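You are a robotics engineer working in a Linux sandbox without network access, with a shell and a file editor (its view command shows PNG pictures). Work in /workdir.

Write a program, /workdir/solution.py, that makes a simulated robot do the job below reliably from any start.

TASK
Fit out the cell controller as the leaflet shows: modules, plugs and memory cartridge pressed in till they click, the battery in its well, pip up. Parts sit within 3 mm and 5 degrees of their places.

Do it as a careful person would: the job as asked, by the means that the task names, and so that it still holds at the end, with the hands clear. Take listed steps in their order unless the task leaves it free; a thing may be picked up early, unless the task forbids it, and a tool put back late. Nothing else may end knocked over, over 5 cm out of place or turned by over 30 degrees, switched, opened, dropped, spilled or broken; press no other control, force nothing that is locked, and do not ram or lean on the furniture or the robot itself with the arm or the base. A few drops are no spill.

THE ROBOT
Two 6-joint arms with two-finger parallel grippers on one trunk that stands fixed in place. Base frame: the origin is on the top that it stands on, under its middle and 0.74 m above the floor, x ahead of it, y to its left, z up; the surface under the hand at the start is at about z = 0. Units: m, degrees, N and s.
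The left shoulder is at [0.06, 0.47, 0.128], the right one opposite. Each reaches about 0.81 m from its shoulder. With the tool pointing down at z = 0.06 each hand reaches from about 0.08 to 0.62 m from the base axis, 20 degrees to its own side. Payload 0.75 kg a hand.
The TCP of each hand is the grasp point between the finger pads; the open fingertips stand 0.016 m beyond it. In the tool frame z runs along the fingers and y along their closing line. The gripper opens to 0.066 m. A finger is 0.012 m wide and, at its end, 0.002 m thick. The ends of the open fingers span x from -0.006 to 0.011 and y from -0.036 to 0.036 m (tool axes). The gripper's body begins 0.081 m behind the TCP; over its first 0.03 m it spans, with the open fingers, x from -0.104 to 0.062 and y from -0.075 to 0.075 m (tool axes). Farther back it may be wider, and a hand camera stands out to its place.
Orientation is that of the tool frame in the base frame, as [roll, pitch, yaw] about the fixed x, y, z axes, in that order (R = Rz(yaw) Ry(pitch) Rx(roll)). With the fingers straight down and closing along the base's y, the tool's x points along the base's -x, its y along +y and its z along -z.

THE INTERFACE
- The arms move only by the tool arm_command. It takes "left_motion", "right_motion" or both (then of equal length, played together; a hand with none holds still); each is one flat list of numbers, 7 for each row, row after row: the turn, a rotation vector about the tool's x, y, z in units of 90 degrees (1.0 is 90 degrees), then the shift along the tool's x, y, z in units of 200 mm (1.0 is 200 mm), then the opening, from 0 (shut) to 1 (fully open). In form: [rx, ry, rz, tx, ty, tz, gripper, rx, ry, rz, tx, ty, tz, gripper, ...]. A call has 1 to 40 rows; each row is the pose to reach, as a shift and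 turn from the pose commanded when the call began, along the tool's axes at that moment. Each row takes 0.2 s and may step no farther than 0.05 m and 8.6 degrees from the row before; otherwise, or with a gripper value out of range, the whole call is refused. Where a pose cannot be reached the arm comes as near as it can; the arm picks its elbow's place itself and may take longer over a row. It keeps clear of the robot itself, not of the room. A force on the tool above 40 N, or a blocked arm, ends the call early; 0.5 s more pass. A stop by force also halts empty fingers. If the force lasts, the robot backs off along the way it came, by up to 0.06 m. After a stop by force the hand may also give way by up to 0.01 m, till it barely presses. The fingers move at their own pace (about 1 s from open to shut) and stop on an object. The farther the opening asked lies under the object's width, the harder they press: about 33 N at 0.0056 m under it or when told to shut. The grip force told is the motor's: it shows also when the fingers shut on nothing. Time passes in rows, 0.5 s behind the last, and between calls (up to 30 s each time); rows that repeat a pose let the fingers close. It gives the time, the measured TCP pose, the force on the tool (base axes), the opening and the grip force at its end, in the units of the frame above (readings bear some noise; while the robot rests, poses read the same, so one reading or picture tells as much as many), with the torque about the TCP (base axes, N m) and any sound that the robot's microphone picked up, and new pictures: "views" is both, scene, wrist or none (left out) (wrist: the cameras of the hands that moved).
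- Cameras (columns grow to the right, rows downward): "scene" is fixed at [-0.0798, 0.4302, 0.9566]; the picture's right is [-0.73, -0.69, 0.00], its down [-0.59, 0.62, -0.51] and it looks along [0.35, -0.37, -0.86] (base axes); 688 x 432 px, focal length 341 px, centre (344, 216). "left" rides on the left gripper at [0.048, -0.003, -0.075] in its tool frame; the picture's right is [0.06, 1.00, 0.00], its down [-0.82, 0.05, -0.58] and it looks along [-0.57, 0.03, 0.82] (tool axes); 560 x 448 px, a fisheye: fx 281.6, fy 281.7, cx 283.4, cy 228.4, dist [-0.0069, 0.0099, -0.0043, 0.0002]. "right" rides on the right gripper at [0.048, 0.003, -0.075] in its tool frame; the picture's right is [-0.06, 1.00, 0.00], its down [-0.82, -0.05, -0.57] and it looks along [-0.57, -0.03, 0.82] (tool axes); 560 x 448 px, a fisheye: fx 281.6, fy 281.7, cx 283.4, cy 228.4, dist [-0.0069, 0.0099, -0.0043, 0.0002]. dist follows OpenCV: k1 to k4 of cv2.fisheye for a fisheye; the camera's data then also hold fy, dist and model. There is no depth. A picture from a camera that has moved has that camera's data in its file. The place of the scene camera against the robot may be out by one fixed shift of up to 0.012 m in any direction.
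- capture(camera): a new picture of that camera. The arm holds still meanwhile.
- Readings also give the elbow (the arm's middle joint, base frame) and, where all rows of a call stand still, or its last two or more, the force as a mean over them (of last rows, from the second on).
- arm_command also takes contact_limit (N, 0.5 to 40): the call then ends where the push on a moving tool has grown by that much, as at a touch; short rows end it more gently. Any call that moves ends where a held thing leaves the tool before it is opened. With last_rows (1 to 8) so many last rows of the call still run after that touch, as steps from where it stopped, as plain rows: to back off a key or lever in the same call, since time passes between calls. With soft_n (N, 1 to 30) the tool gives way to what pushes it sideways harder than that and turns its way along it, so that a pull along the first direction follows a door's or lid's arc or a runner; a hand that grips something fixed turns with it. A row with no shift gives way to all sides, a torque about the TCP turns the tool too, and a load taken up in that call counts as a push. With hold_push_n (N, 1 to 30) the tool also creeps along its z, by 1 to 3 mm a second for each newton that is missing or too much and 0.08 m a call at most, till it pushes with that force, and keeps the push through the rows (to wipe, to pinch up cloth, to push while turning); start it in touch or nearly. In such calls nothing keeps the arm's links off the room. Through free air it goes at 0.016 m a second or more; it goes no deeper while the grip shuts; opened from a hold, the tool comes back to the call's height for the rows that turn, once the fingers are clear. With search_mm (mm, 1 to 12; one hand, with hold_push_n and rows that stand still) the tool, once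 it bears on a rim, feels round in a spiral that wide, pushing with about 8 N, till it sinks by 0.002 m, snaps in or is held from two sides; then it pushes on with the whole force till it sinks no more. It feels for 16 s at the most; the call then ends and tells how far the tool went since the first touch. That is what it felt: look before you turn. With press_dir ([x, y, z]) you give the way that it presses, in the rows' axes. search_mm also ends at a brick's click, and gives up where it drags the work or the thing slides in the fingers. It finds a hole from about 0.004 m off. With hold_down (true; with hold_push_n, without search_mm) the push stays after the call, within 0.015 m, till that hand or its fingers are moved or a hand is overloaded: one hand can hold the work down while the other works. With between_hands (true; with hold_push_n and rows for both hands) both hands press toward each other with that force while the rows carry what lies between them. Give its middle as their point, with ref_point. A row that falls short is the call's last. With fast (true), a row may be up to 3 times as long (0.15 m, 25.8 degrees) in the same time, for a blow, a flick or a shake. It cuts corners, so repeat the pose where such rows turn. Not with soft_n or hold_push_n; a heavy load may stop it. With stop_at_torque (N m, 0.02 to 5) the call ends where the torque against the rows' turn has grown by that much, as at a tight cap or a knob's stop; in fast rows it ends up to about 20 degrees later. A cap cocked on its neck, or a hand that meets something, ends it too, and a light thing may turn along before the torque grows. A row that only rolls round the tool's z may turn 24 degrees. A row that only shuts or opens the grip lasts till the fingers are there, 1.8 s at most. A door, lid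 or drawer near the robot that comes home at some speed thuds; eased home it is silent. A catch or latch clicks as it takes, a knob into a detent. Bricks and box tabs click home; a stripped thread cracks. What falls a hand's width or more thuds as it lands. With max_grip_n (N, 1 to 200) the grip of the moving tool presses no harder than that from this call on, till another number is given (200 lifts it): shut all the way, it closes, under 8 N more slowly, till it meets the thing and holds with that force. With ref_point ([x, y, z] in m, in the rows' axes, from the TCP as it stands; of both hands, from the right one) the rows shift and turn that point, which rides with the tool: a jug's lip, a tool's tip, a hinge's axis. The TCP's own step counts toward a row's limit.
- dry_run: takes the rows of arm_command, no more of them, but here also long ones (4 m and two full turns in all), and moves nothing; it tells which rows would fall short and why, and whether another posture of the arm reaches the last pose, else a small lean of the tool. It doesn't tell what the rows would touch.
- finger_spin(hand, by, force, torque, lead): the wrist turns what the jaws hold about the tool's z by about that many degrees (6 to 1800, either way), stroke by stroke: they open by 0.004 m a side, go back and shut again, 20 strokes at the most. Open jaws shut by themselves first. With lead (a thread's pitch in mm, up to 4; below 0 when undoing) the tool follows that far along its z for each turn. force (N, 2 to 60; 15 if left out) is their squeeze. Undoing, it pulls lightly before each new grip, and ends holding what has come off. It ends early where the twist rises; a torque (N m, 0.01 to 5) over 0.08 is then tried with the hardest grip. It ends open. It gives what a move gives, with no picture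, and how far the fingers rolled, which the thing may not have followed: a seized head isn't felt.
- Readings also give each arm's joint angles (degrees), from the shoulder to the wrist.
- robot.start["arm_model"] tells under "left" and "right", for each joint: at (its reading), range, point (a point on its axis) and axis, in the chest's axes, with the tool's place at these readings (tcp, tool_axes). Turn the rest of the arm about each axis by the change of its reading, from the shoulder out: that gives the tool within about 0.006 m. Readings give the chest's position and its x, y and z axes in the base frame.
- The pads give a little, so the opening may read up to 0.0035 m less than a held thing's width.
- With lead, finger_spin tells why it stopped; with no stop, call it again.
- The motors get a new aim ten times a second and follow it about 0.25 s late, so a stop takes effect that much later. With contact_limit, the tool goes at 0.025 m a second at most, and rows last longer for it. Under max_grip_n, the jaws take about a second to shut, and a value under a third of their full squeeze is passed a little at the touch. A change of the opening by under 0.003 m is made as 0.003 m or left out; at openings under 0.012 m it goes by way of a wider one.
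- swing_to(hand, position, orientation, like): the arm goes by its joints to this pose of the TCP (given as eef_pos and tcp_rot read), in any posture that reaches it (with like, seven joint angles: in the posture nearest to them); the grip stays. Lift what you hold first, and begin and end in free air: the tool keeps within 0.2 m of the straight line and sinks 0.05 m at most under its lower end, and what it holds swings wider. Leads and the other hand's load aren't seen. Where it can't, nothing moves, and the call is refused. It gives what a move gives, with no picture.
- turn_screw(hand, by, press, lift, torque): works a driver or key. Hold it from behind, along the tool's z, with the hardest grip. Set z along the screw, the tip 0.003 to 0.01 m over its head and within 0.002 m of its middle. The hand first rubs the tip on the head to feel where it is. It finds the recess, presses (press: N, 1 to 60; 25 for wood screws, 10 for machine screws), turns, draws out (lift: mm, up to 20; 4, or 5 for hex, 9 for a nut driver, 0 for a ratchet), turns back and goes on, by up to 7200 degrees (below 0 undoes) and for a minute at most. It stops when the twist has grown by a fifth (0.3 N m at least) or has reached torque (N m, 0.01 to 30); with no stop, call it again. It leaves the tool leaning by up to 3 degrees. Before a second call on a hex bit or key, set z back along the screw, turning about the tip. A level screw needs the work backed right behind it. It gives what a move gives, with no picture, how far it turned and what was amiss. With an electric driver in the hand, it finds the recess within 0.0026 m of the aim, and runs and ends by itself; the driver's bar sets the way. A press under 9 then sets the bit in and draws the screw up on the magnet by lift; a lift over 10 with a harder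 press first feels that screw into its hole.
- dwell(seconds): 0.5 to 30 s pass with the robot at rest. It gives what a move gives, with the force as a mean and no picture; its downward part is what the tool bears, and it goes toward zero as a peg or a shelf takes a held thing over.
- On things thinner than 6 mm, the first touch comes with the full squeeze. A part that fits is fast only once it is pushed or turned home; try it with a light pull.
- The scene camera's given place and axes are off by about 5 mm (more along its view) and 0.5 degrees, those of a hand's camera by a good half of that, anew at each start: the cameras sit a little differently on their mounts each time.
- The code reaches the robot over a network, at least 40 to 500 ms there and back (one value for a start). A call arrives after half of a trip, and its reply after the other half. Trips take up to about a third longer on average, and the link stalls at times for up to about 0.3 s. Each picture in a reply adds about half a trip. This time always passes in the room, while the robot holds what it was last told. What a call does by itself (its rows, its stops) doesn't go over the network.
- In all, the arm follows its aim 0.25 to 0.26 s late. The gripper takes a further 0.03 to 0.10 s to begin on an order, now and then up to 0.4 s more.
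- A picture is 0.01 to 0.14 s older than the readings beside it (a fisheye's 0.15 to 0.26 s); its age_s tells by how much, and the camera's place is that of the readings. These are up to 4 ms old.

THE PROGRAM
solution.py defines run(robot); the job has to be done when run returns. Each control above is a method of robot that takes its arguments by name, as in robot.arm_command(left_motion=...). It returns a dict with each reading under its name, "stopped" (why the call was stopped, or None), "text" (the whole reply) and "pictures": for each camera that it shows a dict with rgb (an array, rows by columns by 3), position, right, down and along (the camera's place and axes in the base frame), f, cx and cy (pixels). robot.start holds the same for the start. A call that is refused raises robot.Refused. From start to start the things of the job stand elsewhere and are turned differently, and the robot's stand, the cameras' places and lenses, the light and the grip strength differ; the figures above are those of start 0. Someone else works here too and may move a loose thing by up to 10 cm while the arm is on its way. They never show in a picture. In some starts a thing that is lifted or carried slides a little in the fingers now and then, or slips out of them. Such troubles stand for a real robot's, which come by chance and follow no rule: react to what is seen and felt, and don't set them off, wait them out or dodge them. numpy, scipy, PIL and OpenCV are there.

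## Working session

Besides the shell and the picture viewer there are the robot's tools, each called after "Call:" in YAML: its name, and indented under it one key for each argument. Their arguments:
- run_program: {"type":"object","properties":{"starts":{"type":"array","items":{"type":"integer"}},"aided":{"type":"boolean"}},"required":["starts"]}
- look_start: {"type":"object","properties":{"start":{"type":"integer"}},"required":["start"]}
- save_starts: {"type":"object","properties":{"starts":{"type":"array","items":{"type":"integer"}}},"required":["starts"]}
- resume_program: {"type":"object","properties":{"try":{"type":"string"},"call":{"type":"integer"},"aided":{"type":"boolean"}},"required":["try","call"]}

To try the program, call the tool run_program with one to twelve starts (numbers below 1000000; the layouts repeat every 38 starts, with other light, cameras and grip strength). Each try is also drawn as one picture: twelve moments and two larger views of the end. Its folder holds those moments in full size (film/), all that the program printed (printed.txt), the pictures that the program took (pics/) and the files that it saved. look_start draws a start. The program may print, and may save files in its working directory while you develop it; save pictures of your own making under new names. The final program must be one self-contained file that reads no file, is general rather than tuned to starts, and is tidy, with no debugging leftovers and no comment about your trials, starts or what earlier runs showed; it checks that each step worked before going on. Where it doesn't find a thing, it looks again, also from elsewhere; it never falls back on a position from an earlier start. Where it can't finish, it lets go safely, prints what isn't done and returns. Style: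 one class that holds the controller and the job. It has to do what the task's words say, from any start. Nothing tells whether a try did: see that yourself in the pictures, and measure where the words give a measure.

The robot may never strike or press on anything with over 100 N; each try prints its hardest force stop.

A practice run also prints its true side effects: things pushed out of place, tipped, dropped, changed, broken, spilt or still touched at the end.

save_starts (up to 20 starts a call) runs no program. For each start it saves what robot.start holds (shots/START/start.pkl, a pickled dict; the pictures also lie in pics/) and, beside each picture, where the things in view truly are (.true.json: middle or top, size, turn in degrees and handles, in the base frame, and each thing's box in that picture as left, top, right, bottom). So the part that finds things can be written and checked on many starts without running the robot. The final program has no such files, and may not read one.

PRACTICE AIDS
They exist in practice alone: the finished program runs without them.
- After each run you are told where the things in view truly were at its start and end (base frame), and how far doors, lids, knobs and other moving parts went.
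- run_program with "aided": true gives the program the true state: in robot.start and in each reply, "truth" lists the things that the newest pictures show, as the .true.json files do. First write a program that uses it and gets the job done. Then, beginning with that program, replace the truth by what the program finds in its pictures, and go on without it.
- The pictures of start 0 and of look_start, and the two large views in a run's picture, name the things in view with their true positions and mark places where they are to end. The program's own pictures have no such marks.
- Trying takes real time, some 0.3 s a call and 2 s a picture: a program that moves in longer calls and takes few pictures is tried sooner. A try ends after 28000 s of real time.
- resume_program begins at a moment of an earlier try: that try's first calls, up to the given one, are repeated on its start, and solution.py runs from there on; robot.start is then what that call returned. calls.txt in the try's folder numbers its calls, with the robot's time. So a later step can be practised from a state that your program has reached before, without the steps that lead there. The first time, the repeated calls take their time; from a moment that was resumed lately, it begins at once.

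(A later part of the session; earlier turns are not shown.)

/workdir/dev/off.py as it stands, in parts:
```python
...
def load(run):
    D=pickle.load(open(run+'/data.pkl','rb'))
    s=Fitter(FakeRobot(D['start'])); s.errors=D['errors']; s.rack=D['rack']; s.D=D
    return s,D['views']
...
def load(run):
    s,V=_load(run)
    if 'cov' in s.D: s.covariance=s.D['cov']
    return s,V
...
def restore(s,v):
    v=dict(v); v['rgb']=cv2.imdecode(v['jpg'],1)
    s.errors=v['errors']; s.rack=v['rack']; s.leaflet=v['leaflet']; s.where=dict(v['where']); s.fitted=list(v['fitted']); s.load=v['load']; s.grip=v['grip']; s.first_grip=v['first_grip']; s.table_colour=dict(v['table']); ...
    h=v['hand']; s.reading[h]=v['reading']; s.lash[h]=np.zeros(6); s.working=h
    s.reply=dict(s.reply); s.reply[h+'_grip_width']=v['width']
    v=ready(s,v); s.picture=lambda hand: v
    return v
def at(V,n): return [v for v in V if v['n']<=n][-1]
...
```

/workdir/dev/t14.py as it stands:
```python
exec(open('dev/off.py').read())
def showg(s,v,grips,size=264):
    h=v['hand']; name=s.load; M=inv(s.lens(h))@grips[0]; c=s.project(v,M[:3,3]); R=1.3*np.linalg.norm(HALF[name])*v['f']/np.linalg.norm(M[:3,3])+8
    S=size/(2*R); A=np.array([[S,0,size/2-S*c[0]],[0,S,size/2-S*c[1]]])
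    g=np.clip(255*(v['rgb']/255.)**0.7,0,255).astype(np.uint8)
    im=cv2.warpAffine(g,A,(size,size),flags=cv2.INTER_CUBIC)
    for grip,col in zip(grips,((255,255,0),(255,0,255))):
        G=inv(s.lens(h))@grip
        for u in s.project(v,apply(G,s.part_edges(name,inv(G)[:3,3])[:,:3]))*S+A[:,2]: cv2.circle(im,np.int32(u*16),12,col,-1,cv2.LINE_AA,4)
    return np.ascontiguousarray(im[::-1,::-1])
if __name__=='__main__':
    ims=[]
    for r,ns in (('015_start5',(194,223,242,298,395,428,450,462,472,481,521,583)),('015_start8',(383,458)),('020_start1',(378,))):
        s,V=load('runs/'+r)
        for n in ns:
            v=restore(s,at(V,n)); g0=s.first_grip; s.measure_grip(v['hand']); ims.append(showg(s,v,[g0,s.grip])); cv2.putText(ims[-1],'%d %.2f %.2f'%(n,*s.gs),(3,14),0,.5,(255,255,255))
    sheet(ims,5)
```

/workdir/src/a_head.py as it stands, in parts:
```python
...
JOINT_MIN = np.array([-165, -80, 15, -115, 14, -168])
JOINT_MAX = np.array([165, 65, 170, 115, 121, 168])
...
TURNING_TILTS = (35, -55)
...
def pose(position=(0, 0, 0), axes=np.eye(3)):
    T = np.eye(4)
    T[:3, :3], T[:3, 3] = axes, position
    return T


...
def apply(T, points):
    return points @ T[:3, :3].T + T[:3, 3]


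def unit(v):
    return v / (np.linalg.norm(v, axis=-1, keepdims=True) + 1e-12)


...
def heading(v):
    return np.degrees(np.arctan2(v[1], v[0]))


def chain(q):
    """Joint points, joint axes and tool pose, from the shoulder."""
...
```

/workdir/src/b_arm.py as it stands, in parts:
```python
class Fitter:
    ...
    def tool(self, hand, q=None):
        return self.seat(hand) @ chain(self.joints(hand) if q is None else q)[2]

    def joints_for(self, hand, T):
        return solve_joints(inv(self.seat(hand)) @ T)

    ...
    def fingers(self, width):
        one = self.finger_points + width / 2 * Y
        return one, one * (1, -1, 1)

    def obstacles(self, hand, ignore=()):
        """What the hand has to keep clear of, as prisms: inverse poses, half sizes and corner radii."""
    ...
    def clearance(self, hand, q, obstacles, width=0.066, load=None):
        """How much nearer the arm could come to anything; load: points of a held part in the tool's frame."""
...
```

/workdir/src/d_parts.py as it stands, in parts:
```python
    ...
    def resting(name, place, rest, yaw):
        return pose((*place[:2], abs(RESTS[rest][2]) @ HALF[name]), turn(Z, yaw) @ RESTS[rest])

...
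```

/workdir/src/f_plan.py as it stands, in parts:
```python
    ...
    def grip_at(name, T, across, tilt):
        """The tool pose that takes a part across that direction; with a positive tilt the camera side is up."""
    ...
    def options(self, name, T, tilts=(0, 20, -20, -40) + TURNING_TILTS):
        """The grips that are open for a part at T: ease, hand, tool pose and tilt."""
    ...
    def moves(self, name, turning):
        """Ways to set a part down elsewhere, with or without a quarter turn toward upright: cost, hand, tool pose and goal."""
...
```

```bash
cd /workdir && cut -c1-170 runs/015_start1/log.txt | grep -v ' spot \| rack \|miss\| seat \| grip \| push ' | head -230
```

```text
8 leaflet [  0.58  -0.03 -92.15] 1.0626 1.636 0.0
52 inspect 1.65 15.7 power module err [ 3.6 -5.7 -0. ] tilt 90/90 
54 PLAN power module left tilt 35 [0.354 0.15 ] [0.369 0.15  0.029] 1 False
55 hover 0.97 0.89 power module err [ 3.4 -6.  -0. ] tilt 90/90 
56 down [-0.17  0.31 -0.36  0.01 -0.21 -0.11]
57 shut 0.0514 0.052
60 set [-2.7  -0.25 -1.58  0.05 -0.38  0.55] [-2.8, 0.6, 9.7]
64 PLAN power module left tilt 0 [0.369 0.15 ] [0.296 0.011 0.041] 1 True
65 hover 0.87 0.75 power module err [ 3.8 -6.8  0. ] tilt 0/0 
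65 lettering 0.97
66 down [-0.    0.6  -0.25 -0.05  0.03  0.02]
67 shut 0.0514 0.052
76 sunk 2.2 [2.1, -3.5, 5.5]
84    !! arm_command heard: snap
87 after [-0.173  0.213 -0.182]
89 sits 0.68 [ 0.184  0.109 -0.138] match 0.41
89 DONE power module err [ 1.  -5.   0.2] tilt 0/0 t=209
91 inspect 1.82 12.8 processor module err [ 7.4 -7.5 -0. ] tilt 90/90 
93 PLAN processor module left tilt 35 [0.437 0.324] [0.346 0.136 0.029] 1 False
94 hover 0.93 0.81 processor module err [ 6.6 -7.3 -0. ] tilt 90/90 
95 down [-0.21  0.22 -0.12 -0.06  0.01  0.26]
96 shut 0.0512 0.052
99 set [-2.75  0.34 -1.28  0.02  0.03 -0.18] [-1.7, 1.1, 7.7]
103 PLAN processor module left tilt 0 [0.346 0.136] [ 0.295 -0.038  0.041] 1 True
104 hover 0.77 0.63 processor module err [ 3.8 -5.3  0. ] tilt 0/0 
104 lettering 1.41
105 down [-1.16  0.27 -0.34 -0.06 -0.05 -0.07]
106 shut 0.0512 0.052
115 sunk 2.7 [2.5, -7.0, 11.3]
123    !! arm_command heard: snap
126 after [-0.426  0.083 -0.167]
128 sits 0.63 [-0.46   0.007  0.116] match 0.16
128 DONE processor module err [ 0.1 -5.   0.2] tilt 0/1 t=292
130 inspect 1.58 12.8 input module err [ 6.3 -6.2  0. ] tilt 90/90 
132 PLAN input module left tilt 35 [0.29  0.246] [0.177 0.103 0.029] 1 False
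133 hover 0.72 0.82 input module err [ 6.4 -5.9  0. ] tilt 90/90 
134 down [ 0.5  -0.55 -0.06  0.03 -0.03  0.24]
135 shut 0.051 0.052
138 set [-2.39  0.56  0.01 -0.28 -0.06  0.01] [-1.0, 1.0, 8.4]
143 PLAN input module right tilt 0 [0.177 0.102] [ 0.294 -0.078  0.041] 1 True
144 hover 0.50 0.72 input module err [ 4.9 -3.3  0. ] tilt 0/0 
144 lettering 1.15
145 hover 0.41 0.56 input module err [ 4.3 -2.   0. ] tilt 0/0 
145 TROUBLE input module it does not lie as it did
148 inspect 1.43 6.6 input module err [ 3.6 -3.7 -0. ] tilt 0/0 
151 PLAN input module right tilt 0 [0.178 0.103] [ 0.294 -0.078  0.041] 1 True
152 hover 0.50 0.66 input module err [ 4.5 -3.2 -0. ] tilt 0/0 
152 lettering -1.32
152 TROUBLE input module it faces the other way
154 PLAN input module right tilt -20 [0.178 0.104] [ 0.196 -0.02   0.029] 1 False
155 hover 0.65 0.79 input module err [ 3.2 -2.8 -0. ] tilt 0/0 
155 lettering 1.41
156 down [ 0.2   0.41 -0.64  0.07 -0.01  0.13]
157 shut 0.0251 0.026
160 set [-1.41 -0.66 -2.09  0.07 -0.2   0.06] [-0.4, 0.6, 10.4]
164 PLAN input module right tilt 0 [ 0.196 -0.02 ] [ 0.294 -0.078  0.041] 1 True
165 hover 0.59 0.75 input module err [-0.  -3.3  0. ] tilt 0/0 
165 lettering 0.64
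166 down [-1.3   0.31 -0.68  0.07  0.17  0.11]
167 shut 0.0512 0.052
174 sunk 2.7 [-0.7, -1.2, 9.5]
182    !! arm_command heard: snap
185 after [ 0.062 -0.394 -0.386]
187 sits 0.73 [-0.084  0.032 -0.127] match 0.12
187 DONE input module err [-0.6 -5.   0.2] tilt 0/0 t=438
189 inspect 1.61 10.0 output module err [-4.5 -3.6  0. ] tilt 90/90 
191 PLAN output module right tilt -55 [ 0.283 -0.265] [ 0.278 -0.276  0.029] 1 False
192 hover 0.64 0.81 output module err [-5.3 -4.8  0. ] tilt 90/90 
193 down [-1.4  -0.22 -0.01  0.23  0.03 -0.03]
194 shut 0.051 0.052
197 set [ 0.61  0.13 -1.01  0.07  0.37  0.01] [0.1, 1.9, 8.2]
201 PLAN output module right tilt 0 [ 0.278 -0.276] [ 0.294 -0.109  0.041] 1 True
202 hover 0.69 0.78 output module err [-4.3 -5.3  0. ] tilt 0/0 
202 lettering 1.96
203 down [-0.73  0.   -0.28 -0.06 -0.06  0.07]
204 shut 0.0512 0.052
213 sunk 2.4 [1.3, 1.3, 8.4]
220    !! arm_command heard: snap
223 after [-0.759  0.271  0.649]
225 sits 0.70 [-0.277  0.135 -0.003] match 0.23
225 DONE output module err [-1.2 -5.   0.2] tilt 0/0 t=522
227 inspect 1.60 6.8 analogue module err [-6.1 -5.9  0. ] tilt 90/90 
229 PLAN analogue module right tilt 0 [ 0.401 -0.381] [ 0.261 -0.274  0.013] 0 False
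230 hover 0.84 0.90 analogue module err [-7.1 -6.9  0. ] tilt 90/90 
231 down [-0.09  0.38  0.42  0.09 -0.07  0.27]
232 shut 0.0574 0.058
234    !! arm_command heard: thud
235 set [ 2.87  3.5  -6.14 -0.39  0.83  0.11] [0.0, -3.1, 20.6]
239 PLAN analogue module right tilt -55 [ 0.266 -0.272] [ 0.272 -0.263  0.029] 1 False
241 hover 0.73 0.85 analogue module err [-6.5 -3.6  0. ] tilt 90/90 
242 down [-0.88 -0.97  0.12 -0.09 -0.19 -0.37]
243 shut 0.051 0.052
246 set [ 0.25 -0.46 -1.44  0.18  0.19  0.1 ] [-1.1, 1.2, 7.4]
250 PLAN analogue module right tilt 0 [ 0.272 -0.262] [ 0.293 -0.14   0.041] 1 True
251 hover 0.68 0.79 analogue module err [-3.7 -5.2  0. ] tilt 0/0 
251 lettering 1.06
252 down [ 0.33  0.35 -0.92 -0.15 -0.12 -0.25]
253 shut 0.0512 0.052
262 sunk 2.6 [-0.6, -0.3, 9.8]
270    !! arm_command heard: snap
273 after [-0.838  0.133  0.616]
275 sits 0.73 [-0.376  0.148 -0.549] match 0.25
275 DONE analogue module err [-1.7 -6.   0.2] tilt 0/0 t=641
277 inspect 1.62 23.9 safety module err [-2.8 -7.1  0. ] tilt 90/90 
279 PLAN safety module right tilt 35 [ 0.398 -0.196] [ 0.413 -0.147  0.029] 1 False
280 hover 0.82 0.84 safety module err [-2.  -7.2  0. ] tilt 90/90 
281 down [-1.14  0.78  0.13 -0.07  0.03  0.41]
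282 shut 0.051 0.052
283    !! arm_command stopped in row 6 (right hand): the held thing left the tool; the commanded pose is now the measured one
283 TROUBLE safety module stopped in row 6 (right hand): the held thing left the tool; the commanded pose is now the measured one
284 lost safety module [ 0.396 -0.2    0.049]
290 inspect 1.63 22.4 safety module err [-0.9 -6.7  0. ] tilt 90/90 
292 PLAN safety module right tilt 35 [ 0.401 -0.193] [ 0.39  -0.168  0.029] 1 False
293 hover 0.85 0.80 safety module err [-1.9 -7.6  0. ] tilt 90/90 
294 down [ 0.08  0.1   0.67 -0.11  0.18  0.31]
295 shut 0.051 0.052
298 set [-2.29  0.3  -1.62  0.29 -0.35 -0.09] [0.9, -1.4, 6.4]
302 PLAN safety module right tilt 0 [ 0.39  -0.168] [ 0.293 -0.171  0.041] 1 True
303 hover 0.61 0.71 safety module err [-3.4 -6.9  0. ] tilt 0/0 
303 lettering 0.65
304 down [ 1.09 -0.39 -0.66 -0.19  0.05  0.2 ]
305 shut 0.051 0.052
315 sunk 2.4 [-0.1, -1.9, 9.0]
321    !! arm_command heard: snap
324 after [-1.39  1.    0.13]
326 sits 0.70 [ 0.109 -0.117 -0.228] match 0.24
326 DONE safety module err [-2.3 -5.   0.2] tilt 0/0 t=754
329 inspect 1.48 1.0 backup battery err [ 5.4 -2.  -0.5] tilt 0/0 
331 PLAN backup battery left tilt 0 [0.123 0.168] [ 0.214 -0.006  0.013] 1 False
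332 hover 0.90 0.55 backup battery err [ 3.2 -0.6 -0.5] tilt 0/0 
333 down [-1.77  1.17  0.4   0.01 -0.1  -0.11]
334 shut 0.0129 0.014
337 set [-2.09 -1.81 -1.86  0.28  0.05 -0.44] [2.7, -5.5, 10.9]
342 PLAN backup battery right tilt 0 [ 0.216 -0.005] [ 0.288 -0.049  0.07 ] 1 True
343 hover 0.89 0.72 backup battery err [ 1.9 -3.9 -0.5] tilt 0/0 
344 down [ 0.29 -0.68  0.03 -0.    0.03  0.01]
345 shut 0.013 0.014
352 sunk 3.4 [0.1, 1.7, 3.1]
354 after [-1.75  1.72  6.07]
356 sits 0.60 [ 0.284  0.786 -0.134] match 0.37
357 sits 0.59 [ 0.211  0.831 -0.159] match 0.38
357 DONE backup battery err [ 0.2 -6.7 -5. ] tilt 0/0 t=836
360 inspect 1.70 1.2 orange supply plug err [ 6.  -6.5  0. ] tilt 90/90 
362 PLAN orange supply plug left tilt 0 [0.364 0.275] [0.326 0.116 0.007] 0 False
363 hover 0.85 0.77 orange supply plug err [ 6.4 -7.2  0. ] tilt 90/90 
364 down [ 0.85  1.65 -0.27 -0.25  0.14 -0.56]
365 shut 0.0188 0.02
368 set [ 1.77  2.33 -1.23 -0.39 -0.02 -0.52] [1.7, -1.1, 8.0]
372 PLAN orange supply plug left tilt 0 [0.329 0.117] [0.318 0.104 0.007] 0 False
373 hover 0.88 0.73 orange supply plug err [ 3.9 -5.4  0. ] tilt 90/90 
374 down [-2.06  1.44  0.01 -0.07 -0.27 -0.15]
375 shut 0.0288 0.03
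378 set [-1.45 -1.26 -1.14  0.12 -0.45  0.03] [0.7, -0.1, 7.0]
382 PLAN orange supply plug left tilt -55 [0.32  0.105] [0.308 0.122 0.01 ] 1 False
383 hover 0.67 0.80 orange supply plug err [ 2.3 -7.5  0. ] tilt 90/90 
384 down [ 0.68  0.59 -2.72 -0.19  0.05 -0.18]
385 shut 0.0288 0.03
388 set [-1.51  2.47 -1.99 -0.12  0.03  0.05] [3.5, -2.1, 8.1]
392 PLAN orange supply plug left tilt 0 [0.31  0.124] [0.288 0.011 0.072] 1 True
393 hover 0.80 0.70 orange supply plug err [ 3.8 -4.9  0. ] tilt 0/0 
394 down [ 1.44 -0.26  0.05  0.03  0.1  -0.12]
395 shut 0.0288 0.03
404 sunk 2.2 [1.6, -4.4, 10.5]
412    !! arm_command heard: snap
415 after [-0.541  0.225 -0.974]
417 sits 0.65 [-0.176 -0.109 -0.68 ] match 0.44
417 DONE orange supply plug err [ 1.  -4.8  0.2] tilt 0/0 t=972
419 inspect 1.52 0.8 memory cartridge err [ 5.8 -4.3  0. ] tilt 90/90 
421 PLAN memory cartridge left tilt 35 [0.189 0.24 ] [0.2   0.067 0.013] 1 False
422 hover 0.86 0.78 memory cartridge err [ 5.7 -3.2  0. ] tilt 90/90 
423 down [ 0.85  1.68 -0.76 -0.04  0.26 -0.32]
424 shut 0.0209 0.022
427 set [-3.65  0.96  1.43 -0.19 -0.05  0.28] [0.2, -0.9, 6.9]
431 PLAN memory cartridge left tilt 0 [0.203 0.067] [ 0.289 -0.028  0.075] 1 True
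432 hover 0.83 0.75 memory cartridge err [ 2.7 -3.4  0. ] tilt 0/0 
433 hover 0.86 0.75 memory cartridge err [ 3.2 -4.2  0. ] tilt 0/0 
434 down [-1.94  0.82 -0.51  0.13 -0.11 -0.3 ]
435 shut 0.0209 0.022
447 sunk 1.1 [1.2, -2.9, 9.7]
458 sunk 2.7 [5.7, -10.7, 10.2]
467    !! arm_command heard: snap
470 after [-0.97 -0.47 -1.89]
472 sits 0.90 [0.06 0.02 1.57] match 0.11
472 DONE memory cartridge err [ 0.6 -6.4  0.2] tilt 0/1 t=1090
475 inspect 1.62 0.9 blue terminal plug err [-4.8 -7.1  0. ] tilt 90/90 
477 PLAN blue terminal plug right tilt 0 [ 0.388 -0.28 ] [ 0.393 -0.165  0.007] 0 False
478 hover 0.88 0.80 blue terminal plug err [-5.6 -8.   0. ] tilt 90/90 
479 down [-0.04 -0.64 -0.39  0.15 -0.05 -0.24]
480 shut 0.0188 0.02
483 set [ 0.45 -0.32 -0.98  0.05  0.12 -0.12] [0.3, 0.6, 8.1]
487 PLAN blue terminal plug right tilt 0 [ 0.394 -0.165] [ 0.386 -0.161  0.007] 0 False
488 hover 0.92 0.79 blue terminal plug err [-1.6 -6.5  0. ] tilt 90/90 
489 down [-0.13  0.89 -0.03 -0.27 -0.13 -0.31]
490 shut 0.0308 0.032
493 set [ 0.3   0.59 -1.08 -0.05  0.01 -0.07] [0.5, -0.2, 9.0]
497 PLAN blue terminal plug right tilt 0 [ 0.387 -0.162] [ 0.392 -0.104  0.007] 0 False
498 hover 0.91 0.76 blue terminal plug err [-3.2 -8.1  0. ] tilt 90/90 
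499 down [-0.22  0.62  0.31 -0.16  0.18  0.06]
500 shut 0.0188 0.02
503 set [ 0.66 -1.68 -1.24  0.07 -0.06 -0.04] [2.0, 2.5, 9.3]
507 PLAN blue terminal plug right tilt 0 [ 0.39  -0.104] [ 0.39  -0.099  0.007] 0 False
508 hover 0.91 0.84 blue terminal plug err [-1.2 -5.5  0. ] tilt 90/90 
509 down [ 0.05  1.33  0.21 -0.08  0.2   0.17]
510 shut 0.0188 0.02
513 set [ 0.9   0.8  -1.43  0.23  0.15 -0.08] [2.1, 2.3, 7.7]
517 PLAN blue terminal plug right tilt 0 [ 0.389 -0.1  ] [ 0.393 -0.102  0.007] 0 False
518 hover 0.88 0.86 blue terminal plug err [ 1.1 -6.   0. ] tilt 90/90 
519 down [ 0.86  0.17 -0.2   0.07 -0.02 -0.09]
520 shut 0.0308 0.032
523 set [-0.85 -0.58 -1.02  0.11 -0.06  0.25] [1.5, 0.8, 7.0]
527 PLAN blue terminal plug right tilt 35 [ 0.392 -0.103] [ 0.192 -0.123  0.01 ] 1 False
528 hover 0.87 0.75 blue terminal plug err [-0.2 -7.   0. ] tilt 90/90 
529 down [-0.06 -0.56  0.12 -0.12  0.25  0.1 ]
530 shut 0.0308 0.032
533 set [-1.6  -0.08 -1.36 -0.07 -0.41  0.05] [-1.4, -9.1, 7.9]
537 PLAN blue terminal plug right tilt 0 [ 0.193 -0.123] [ 0.288 -0.078  0.072] 1 True
538 hover 0.73 0.66 blue terminal plug err [-0.5 -3.5  0. ] tilt 0/0 
539 down [ 1.27  0.62 -0.18  0.08  0.04  0.21]
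540 shut 0.0308 0.032
548 sunk 1.5 [0.7, -0.5, 7.7]
556 sunk 1.1 [0.6, 0.3, 10.2]
561 sunk 2.2 [2.5, 3.8, 11.5]
570    !! arm_command heard: snap
573 after [-0.733 -0.163  0.028]
575 sits 0.63 [ 0.054  0.185 -0.372] match 0.25
575 DONE blue terminal plug err [-0.7 -4.9  0.2] tilt 0/0 t=1321
578 inspect 1.63 0.0 red terminal plug err [ 2.7 -4.4  0. ] tilt 90/90 
580 inspect 1.57 2.1 red terminal plug err [ 3.2 -4.8  0. ] tilt 90/90 
582 PLAN red terminal plug left tilt 0 [0.256 0.128] [ 0.193 -0.077  0.007] 0 False
583 hover 0.87 0.76 red terminal plug err [ 3.  -5.2  0. ] tilt 90/90 
```

```bash
cd /workdir && cat > dev/u1.py <<'E'
exec(open('dev/off.py').read())
s,V=load('runs/015_start1')
for n in (478,488,498,508,518,528,363,373):
    v=restore(s,at(V,n)); name='blue terminal plug' if n>400 else 'orange supply plug'
    T=s.where[name]; t=time.time()
    O=[(round(e,2),h,tilt, round(float(tool[:3,2]@T[:3,2]),1)) for e,h,tool,tilt in s.options(name,T,TURNING_TILTS)]
    P=list(s.moves(name,True))
    print(n,T[:2,3],'top dir %.0f'%heading(T[:3,2]),[o for o in O if o[3]<0],len(P),sorted(round(p[0],2) for p in P)[:5],'%.1fs'%(time.time()-t))
print({k:v[:2,3] for k,v in s.where.items()}, s.rack[:3,3], s.leaflet[:3,3])
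E
python3 dev/u1.py; python3 - <<'E'
import pickle, numpy as np
g,b=pickle.load(open('/workdir/tmp/dry.pkl','rb'))
print(g[0],b[0])
E
sed -n 1,40p dev/t12run.py; cat dev/t17.py
```

```text
478 [ 0.388 -0.28 ] top dir -9 [] 0 [] 0.1s
488 [ 0.394 -0.165] top dir 160 [] 0 [] 0.1s
498 [ 0.387 -0.162] top dir 166 [] 0 [] 0.1s
508 [ 0.39  -0.104] top dir 13 [] 0 [] 0.1s
518 [ 0.389 -0.1  ] top dir -12 [] 0 [] 0.1s
528 [ 0.392 -0.103] top dir -74 [(np.float64(1.11), 'right', 35, -0.6)] 8 [np.float64(-0.51), np.float64(-0.44), np.float64(-0.42), np.float64(-0.39), np.float64(-0.38)] 0.6s
363 [0.364 0.275] top dir -33 [] 0 [] 0.1s
373 [0.329 0.117] top dir -22 [] 0 [] 0.1s
{'red terminal plug': array([0.257, 0.129]), 'memory cartridge': array([0.19 , 0.241]), 'blue terminal plug': array([ 0.389, -0.28 ]), 'yellow terminal plug': array([ 0.323, -0.469]), 'green terminal plug': array([ 0.119, -0.353]), 'power module': array([0.296, 0.011]), 'processor module': array([ 0.295, -0.038]), 'input module': array([ 0.294, -0.078]), 'output module': array([ 0.294, -0.109]), 'analogue module': array([ 0.293, -0.14 ]), 'safety module': array([ 0.293, -0.171]), 'backup battery': array([ 0.288, -0.049]), 'orange supply plug': array([0.329, 0.117])} [ 0.294 -0.075  0.   ] [ 0.575 -0.034  0.   ]
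('left', array([ 118.44713581,  -25.49403494,  134.21950402,  -39.94172398,
         54.79482713, -109.05625087])) ('left', array([-34.36607185, -11.06329   , 145.39368537,  -6.34316198,
        62.30504551, -89.9265975 ]), array([-34.43585875, -10.94833582, 144.63241287,  -6.33783875,
        62.94156243, -90.0609263 ]))

def run(robot):
    s = Traced(Spy(robot))
    def show(tag, h, q0):
        pts, ax, T = chain(s.reading[h]); T0 = chain(q0)[2]
        F, M = np.array(s.reply[h + '_force']), np.array(s.reply[h + '_torque'])
        tau = -((np.cross(T[:3, 3] - pts, F) + M) * ax).sum(1)
        print(tag, 'rd', np.round(s.reading[h] - q0, 2), 'lag', np.round(s.command[h] - s.reading[h], 2), 'tip', np.round((T[:3, 3] - T0[:3, 3]) * 1000, 1), 'tau', np.round(tau, 2), file=LOG, flush=True)
    for h in HANDS: s.slide(h, pose((0.22, s.tool(h)[1, 3], 0.27), s.tool(h)[:3, :3]), 1.0)
    h, p, yaw = 'left', (0.3, 0.02, 0.13), 90
    s.take_turn(h)
    T = pose(p, turn(Z, yaw) @ DOWN)
    s.travel(h, T)
    q0 = s.joints_for(h, T); way = np.sign(s.joints_for(h, pose(-0.01 * Z) @ T) - q0); print(h, q0, way, file=LOG)
    at = lambda z: s.joints_for(h, pose(z * MM * Z) @ T)
    w = way * (0, 1, 1, 0, 1, 0)
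    s.send(h, [s.order_for(h, at(z), -w) for z in (2, 4, 4)] + [s.order_for(h, at(z), w) for z in np.r_[np.linspace(4, 0, 8), 0]]); show('slow', h, q0)
    for k in range(6): s.take(s.robot.dwell(seconds=0.5 if k < 4 else 5)); show('dwell', h, q0)
    for k in range(10): s.take(s.robot.arm_command(left_motion=[0, 0, 0, 0, 0, 0, 1.0])); show('zero', h, q0)
    for k in range(10): s.take(s.robot.arm_command(left_motion=[0, 0, 0, 0, 0, (-1) ** k * 0.00005, 1.0])); show('tiny', h, q0)
    for k in range(6): s.take(s.robot.arm_command(left_motion=[0, 0, 0, 0, 0, (-1) ** k * 0.00005, 1.0] * 10)); show('tiny10', h, q0)
    for k in range(6): s.take(s.robot.dwell(seconds=0.5 if k < 4 else 5)); show('dwell', h, q0)
    for d in [1] * 8 + [-1] * 12:
        s.send(h, [s.command[h] + 0.1 * d * np.eye(6)[4]]); show('j5 %+d' % d, h, q0)
    s.dump()
__name__='x'
exec(open('dev/t14.py').read())
ims=[]
for r,ns in (('015_start1',(333,336,345,346,399,430,437,544)),('015_start8',(440,447,452,455))):
    s,V=load('runs/'+r)
    for n in ns:
        v=restore(s,at(V,n))
        if s.load: ims.append(showg(s,v,[s.first_grip],330))
        else:
            name=min(s.where,key=lambda k:np.linalg.norm(s.where[k][:3,3]-s.tool(v['hand'])[:3,3])); T,_=s.fit_lying(v,name,s.where[name],2.5); ims.append(crop(s,v,name,T,330))
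        cv2.putText(ims[-1],'%d %s'%(n,v['tag']),(3,14),0,.5,(255,255,255))
sheet(ims,4)
```

```bash
cd /workdir && cat > dev/u2.py <<'E'
exec(open('dev/off.py').read())
s,V=load('runs/015_start1'); v=restore(s,at(V,488)); name='blue terminal plug'
s.where={k:T for k,T in s.where.items()}
def why(hand,tool,obst,width):
    qs=[s.joints_for(hand,pose(up*Z)@tool) for up in (0,.04)]
    for q in qs:
        r=q-s.errors[hand][:6]
        bad=np.flatnonzero((r<JOINT_MIN)|(r>JOINT_MAX))
        if len(bad): return '%d'%(bad[0]+1)+('-' if r[bad[0]]<JOINT_MIN[bad[0]] else '+')
    c=min(s.clearance(hand,q,obst,width) for q in qs)
    return '..' if c<0 else 'A%d'%min(9,c*1000)
obst=s.obstacles('right',(name,))
for tilt in (35,-55,40,-50):
    print('tilt',tilt, 'columns: heading of the top, 0..345')
    for p in ((0.15,-0.15),(0.2,-0.25),(0.3,-0.3),(0.39,-0.16),(0.42,-0.3),(0.45,-0.45),(0.18,0),(0.3,-0.55)):
        row=[]
        for hd in range(0,360,15):
            T=s.resting(name,np.array(p),'side',hd+180)
            best='  '
            for sg in (1,-1):
                import builtins
                globals()['TURNING_TILTS']=(tilt,)
                tool=s.grip_at(name,T,sg*T[:3,1],tilt)
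                if tool[:3,2]@T[:3,2]<0: best=why('right',tool,obst,0.046)
            row.append(best)
        print(p,'\t',' '.join(row))
E
python3 dev/u2.py
```

```text
tilt 35 columns: heading of the top, 0..345
(0.15, -0.15) 	 .. .. .. .. A1 A1 A1 A1 .. .. .. A1 A1 A1 A1 A1 5- 4+ 5- A1 A1 .. .. ..
(0.2, -0.25) 	 .. .. .. .. .. .. .. A1 A1 A1 A1 A1 A1 A1 A1 5- 4+ A1 A1 A1 A1 A1 A1 A1
(0.3, -0.3) 	 A1 A1 A1 .. .. .. .. .. .. .. A1 A1 A1 A1 5- 5- A1 A1 A1 A1 A1 A1 A1 A1
(0.39, -0.16) 	 .. .. .. .. .. A1 .. .. .. .. .. .. .. .. 5- 5- .. A1 A1 A1 .. .. .. ..
(0.42, -0.3) 	 .. .. .. .. .. .. .. A1 .. .. A1 A1 A1 5- 5- A1 A1 A1 A1 A1 A1 A1 A1 ..
(0.45, -0.45) 	 A1 A1 A1 A1 A1 A1 A1 A1 A1 A1 A1 5- 5- 5- A1 A1 A1 A1 A1 A1 A1 A1 A1 A1
(0.18, 0) 	 .. .. .. 5+ 2+ 2+ 2+ 2+ A1 A1 A1 .. .. .. A1 A1 A1 5- A1 .. .. .. .. ..
(0.3, -0.55) 	 A1 A1 A1 A1 A1 A1 A1 A1 A1 A1 5- 5- A1 A1 A1 A1 A1 A1 A1 A1 A1 A1 A1 A1
tilt -55 columns: heading of the top, 0..345
(0.15, -0.15) 	 .. .. .. .. 6- 6+ 6+ A1 .. .. .. A1 A1 A1 A1 A1 4- 4+ 4+ A1 A1 .. .. ..
(0.2, -0.25) 	 .. .. 6- 6- 6+ 6+ .. A1 A1 A1 A1 A1 A1 A1 A1 3+ 3+ 3+ A1 A1 A1 A1 A1 A1
(0.3, -0.3) 	 A1 6- 6- 6+ .. .. .. .. .. .. A1 A1 A1 4- 4- 4+ 4+ A1 A1 A1 A1 A1 A1 A1
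(0.39, -0.16) 	 2+ 2+ 2+ 2+ 2+ 2+ 5+ .. .. .. .. .. .. .. 4- 4+ 4+ A1 A1 .. .. .. .. ..
(0.42, -0.3) 	 5+ 5+ 5+ 5+ .. .. .. A1 A1 A1 A1 A1 4- 4- 4+ 4+ A1 A1 A1 A1 A1 A1 A1 ..
(0.45, -0.45) 	 5+ 5+ A1 A1 .. .. A1 A1 A1 A1 A1 4- 4- 4+ 4+ A1 A1 A1 A1 A1 A1 A1 A1 5+
(0.18, 0) 	 .. 2+ 2+ 2+ 2+ 2+ 2+ 2+ 2+ 2+ .. .. .. .. .. .. 4- 4- 4+ .. .. .. .. ..
(0.3, -0.55) 	 6+ A1 A1 A1 A1 .. A1 A1 A1 A1 3+ 3+ 3+ A1 A1 A1 A1 A1 A1 A1 A1 6- 6- 6+
tilt 40 columns: heading of the top, 0..345
(0.15, -0.15) 	 .. .. .. .. .. A1 A1 A1 .. .. .. A1 A1 A1 A1 A1 4- 4+ A1 A1 A1 .. .. ..
(0.2, -0.25) 	 .. .. .. .. .. .. .. A1 A1 A1 A1 A1 A1 A1 A1 4- 4+ .. A1 A1 A1 A1 A1 A1
(0.3, -0.3) 	 A1 A1 A1 .. .. .. .. .. .. .. A1 A1 A1 A1 4- 4+ A1 A1 A1 A1 A1 A1 A1 A1
(0.39, -0.16) 	 .. .. 5+ 5+ 5+ A1 .. .. .. .. .. .. .. .. 5- 4+ 5- A1 A1 .. .. .. .. ..
(0.42, -0.3) 	 .. .. .. .. .. .. .. A1 .. .. A1 A1 A1 4- 4+ A1 A1 A1 A1 A1 A1 A1 A1 ..
(0.45, -0.45) 	 A1 A1 A1 A1 A1 A1 A1 A1 A1 A1 A1 A1 4- 5- A1 A1 A1 A1 A1 A1 A1 A1 A1 A1
(0.18, 0) 	 .. .. .. 2+ 2+ 2+ 2+ 2+ A1 A1 .. .. .. .. .. A1 5- 5- 5- .. .. .. .. ..
(0.3, -0.55) 	 A1 A1 A1 A1 A1 A1 A1 A1 A1 A1 4- 4+ .. A1 A1 A1 A1 A1 A1 A1 A1 A1 A1 A1
tilt -50 columns: heading of the top, 0..345
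(0.15, -0.15) 	 .. .. .. .. 6- 6+ 6+ A1 .. .. .. A1 A1 A1 A1 A1 4- 4+ 4+ A1 A1 .. .. ..
(0.2, -0.25) 	 .. .. 6- 6- 6+ 6+ .. A1 A1 A1 A1 A1 A1 A1 A1 3+ 3+ 4+ A1 A1 A1 A1 A1 A1
(0.3, -0.3) 	 A1 6- 6- 6+ .. .. .. .. .. .. A1 A1 A1 4- 4- 4+ A1 A1 A1 A1 A1 A1 A1 A1
(0.39, -0.16) 	 .. 2+ 2+ 2+ 2+ 2+ .. .. .. .. .. .. .. .. 4- 4+ 4+ A1 A1 .. .. .. .. ..
(0.42, -0.3) 	 .. 6- 6+ .. .. .. .. A1 A1 A1 A1 A1 A1 4- 4+ 4+ A1 A1 A1 A1 A1 A1 A1 ..
(0.45, -0.45) 	 6- 6+ A1 A1 A1 .. A1 A1 A1 A1 A1 4- 4- 4+ A1 A1 A1 A1 A1 A1 A1 A1 A1 A1
(0.18, 0) 	 .. .. 2+ 2+ 2+ 2+ 2+ 2+ 2+ .. .. .. .. .. .. A1 4- 4- 4+ .. .. .. .. ..
(0.3, -0.55) 	 6+ A1 A1 A1 A1 A1 A1 A1 A1 A1 3+ 3+ 4+ A1 A1 A1 A1 A1 A1 A1 A1 6- 6- 6+
```

```bash
cd /workdir && cat > dev/u3.py <<'E'
exec(open('dev/off.py').read())
s,V=load('runs/015_start1')
g,b=pickle.load(open('/workdir/tmp/dry.pkl','rb'))
local=np.vstack([*s.fingers(0.066),s.body_points])
def feat(q,R=0.11,H=0.085):
    pts,_,T=chain(q); L=apply(T,local)
    upper=unit(pts[2]); fold=np.linalg.norm(L-np.outer(np.clip(L@upper,0,0.26),upper),axis=1).min()
    dr=np.hypot(L[:,0],L[:,1])-R; dz=L[:,2]+0.128-H
    d=np.where((dr>0)&(dz>0),np.hypot(dr,dz),np.maximum(dr,dz)).min()
    return d,fold,q[2],q[3],q[4]
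G=np.array([feat(x[1]) for x in g]); B=np.array([feat(x[1]) for x in b])
np.savez('tmp/gb.npz',G=G,B=B)
print('good base',np.percentile(G[:,0],[0,.1,.5,1,2,5])*1000,'fold',np.percentile(G[:,1],[0,.1,.5,1,2,5])*1000)
print('bad base hist',np.histogram(B[:,0]*1000,[-99,-20,-10,-5,0,5,10,15,20,30,50,999]))
R=B[B[:,0]>0.012]; print(len(R)); print(np.round(R[::max(1,len(R)//40)]*(1000,1000,1,1,1)))
for lo,hi in ((140,145),(145,150),(150,153),(153,156),(156,160),(160,170)):
    m=(G[:,2]>lo)&(G[:,2]<hi); n=(R[:,2]>lo)&(R[:,2]<hi); print(lo,hi,m.sum(),n.sum(),np.percentile(abs(G[m,3]),[0,50,90,100]) if m.any() else '', np.percentile(abs(R[n,3]),[0,50,100]) if n.any() else '')
E
python3 dev/u3.py
```

```text
good base [-11.409  -7.011  -2.76   -0.186   2.499   9.794] fold [29.918 40.395 50.957 57.402 66.676 82.432]
bad base hist (array([  1,   6,  39, 107, 127,  17,  19,   6,  10,  17,  92]), array([-99, -20, -10,  -5,   0,   5,  10,  15,  20,  30,  50, 999]))
138
[[271. 235.  72.  19. 107.]
 [295. 258.  82.  -3.  70.]
 [298. 259.  85.  19.  65.]
 [360. 276.  76. -63.  63.]
 [ 37.  80. 153. -41.  90.]
 [ 25. 122. 142.  11.  77.]
 [327. 279.  73.  42.  75.]
 [323. 283.  80. -51.  76.]
 [322. 260.  66.  20.  89.]
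 [ 46. 124. 140.  31.  79.]
 [ 32.  93. 152.  39.  69.]
 [ 21.  78. 150. -26.  74.]
 [ 30. 130. 141.  -6.  62.]
 [232. 232. 115. -53.  46.]
 [349. 292.  68.  -1.  78.]
 [150. 203. 130.  85.  22.]
 [247. 244.  90. -44.  80.]
 [231. 234. 119. -53.  35.]
 [310. 225.  58. -17. 108.]
 [306. 274.  77.   8.  78.]
 [ 42. 135. 127. -19. 106.]
 [ 42.  97. 147.  -9.  64.]
 [ 32. 108. 146.  -1.  70.]
 [ 14.  49. 164. -42.  45.]
 [ 50. 128. 142.   1.  58.]
 [ 23.  91. 152. -43.  83.]
 [278. 261.  82. -29.  81.]
 [232. 249.  96.   5.  76.]
 [ 13.  46. 163.  51.  52.]
 [ 14.  91. 141. -19.  92.]
 [247. 207.  85. -47.  91.]
 [ 59. 110. 137.  -3.  74.]
 [ 21.  94. 150.  29.  80.]
 [364. 278.  74. -65.  63.]
 [217. 244. 110. -39.  71.]
 [292. 247. 102.  32.  28.]
 [373. 278.  60.  19.  73.]
 [274. 192.  71.  19. 107.]
 [273. 223.  66. -12. 106.]
 [178. 224. 123. -82.  38.]
 [ 48. 148. 133.   9.  81.]
 [277. 256.  90.   4.  65.]
 [369. 266.  76. -53.  47.]
 [184. 241. 110. -23.  81.]
 [ 24. 123. 139.  18.  83.]
 [201. 228. 118.  39.  45.]]
140 145 1171 10 [ 0.002 18.041 50.057 83.968] [ 0.985 11.893 27.583]
145 150 921 11 [ 0.002 23.226 53.9   88.107] [ 0.291 11.026 40.783]
150 153 416 6 [  0.047  29.196  57.65  110.454] [ 6.489 39.782 46.689]
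153 156 262 3 [ 0.133 32.14  63.551 97.133] [40.835 41.848 44.985]
156 160 180 7 [  0.26   39.119  66.328 100.858] [ 0.27  33.236 51.669]
160 170 76 5 [ 1.508 39.849 76.08  89.593] [35.048 42.206 54.723]
```

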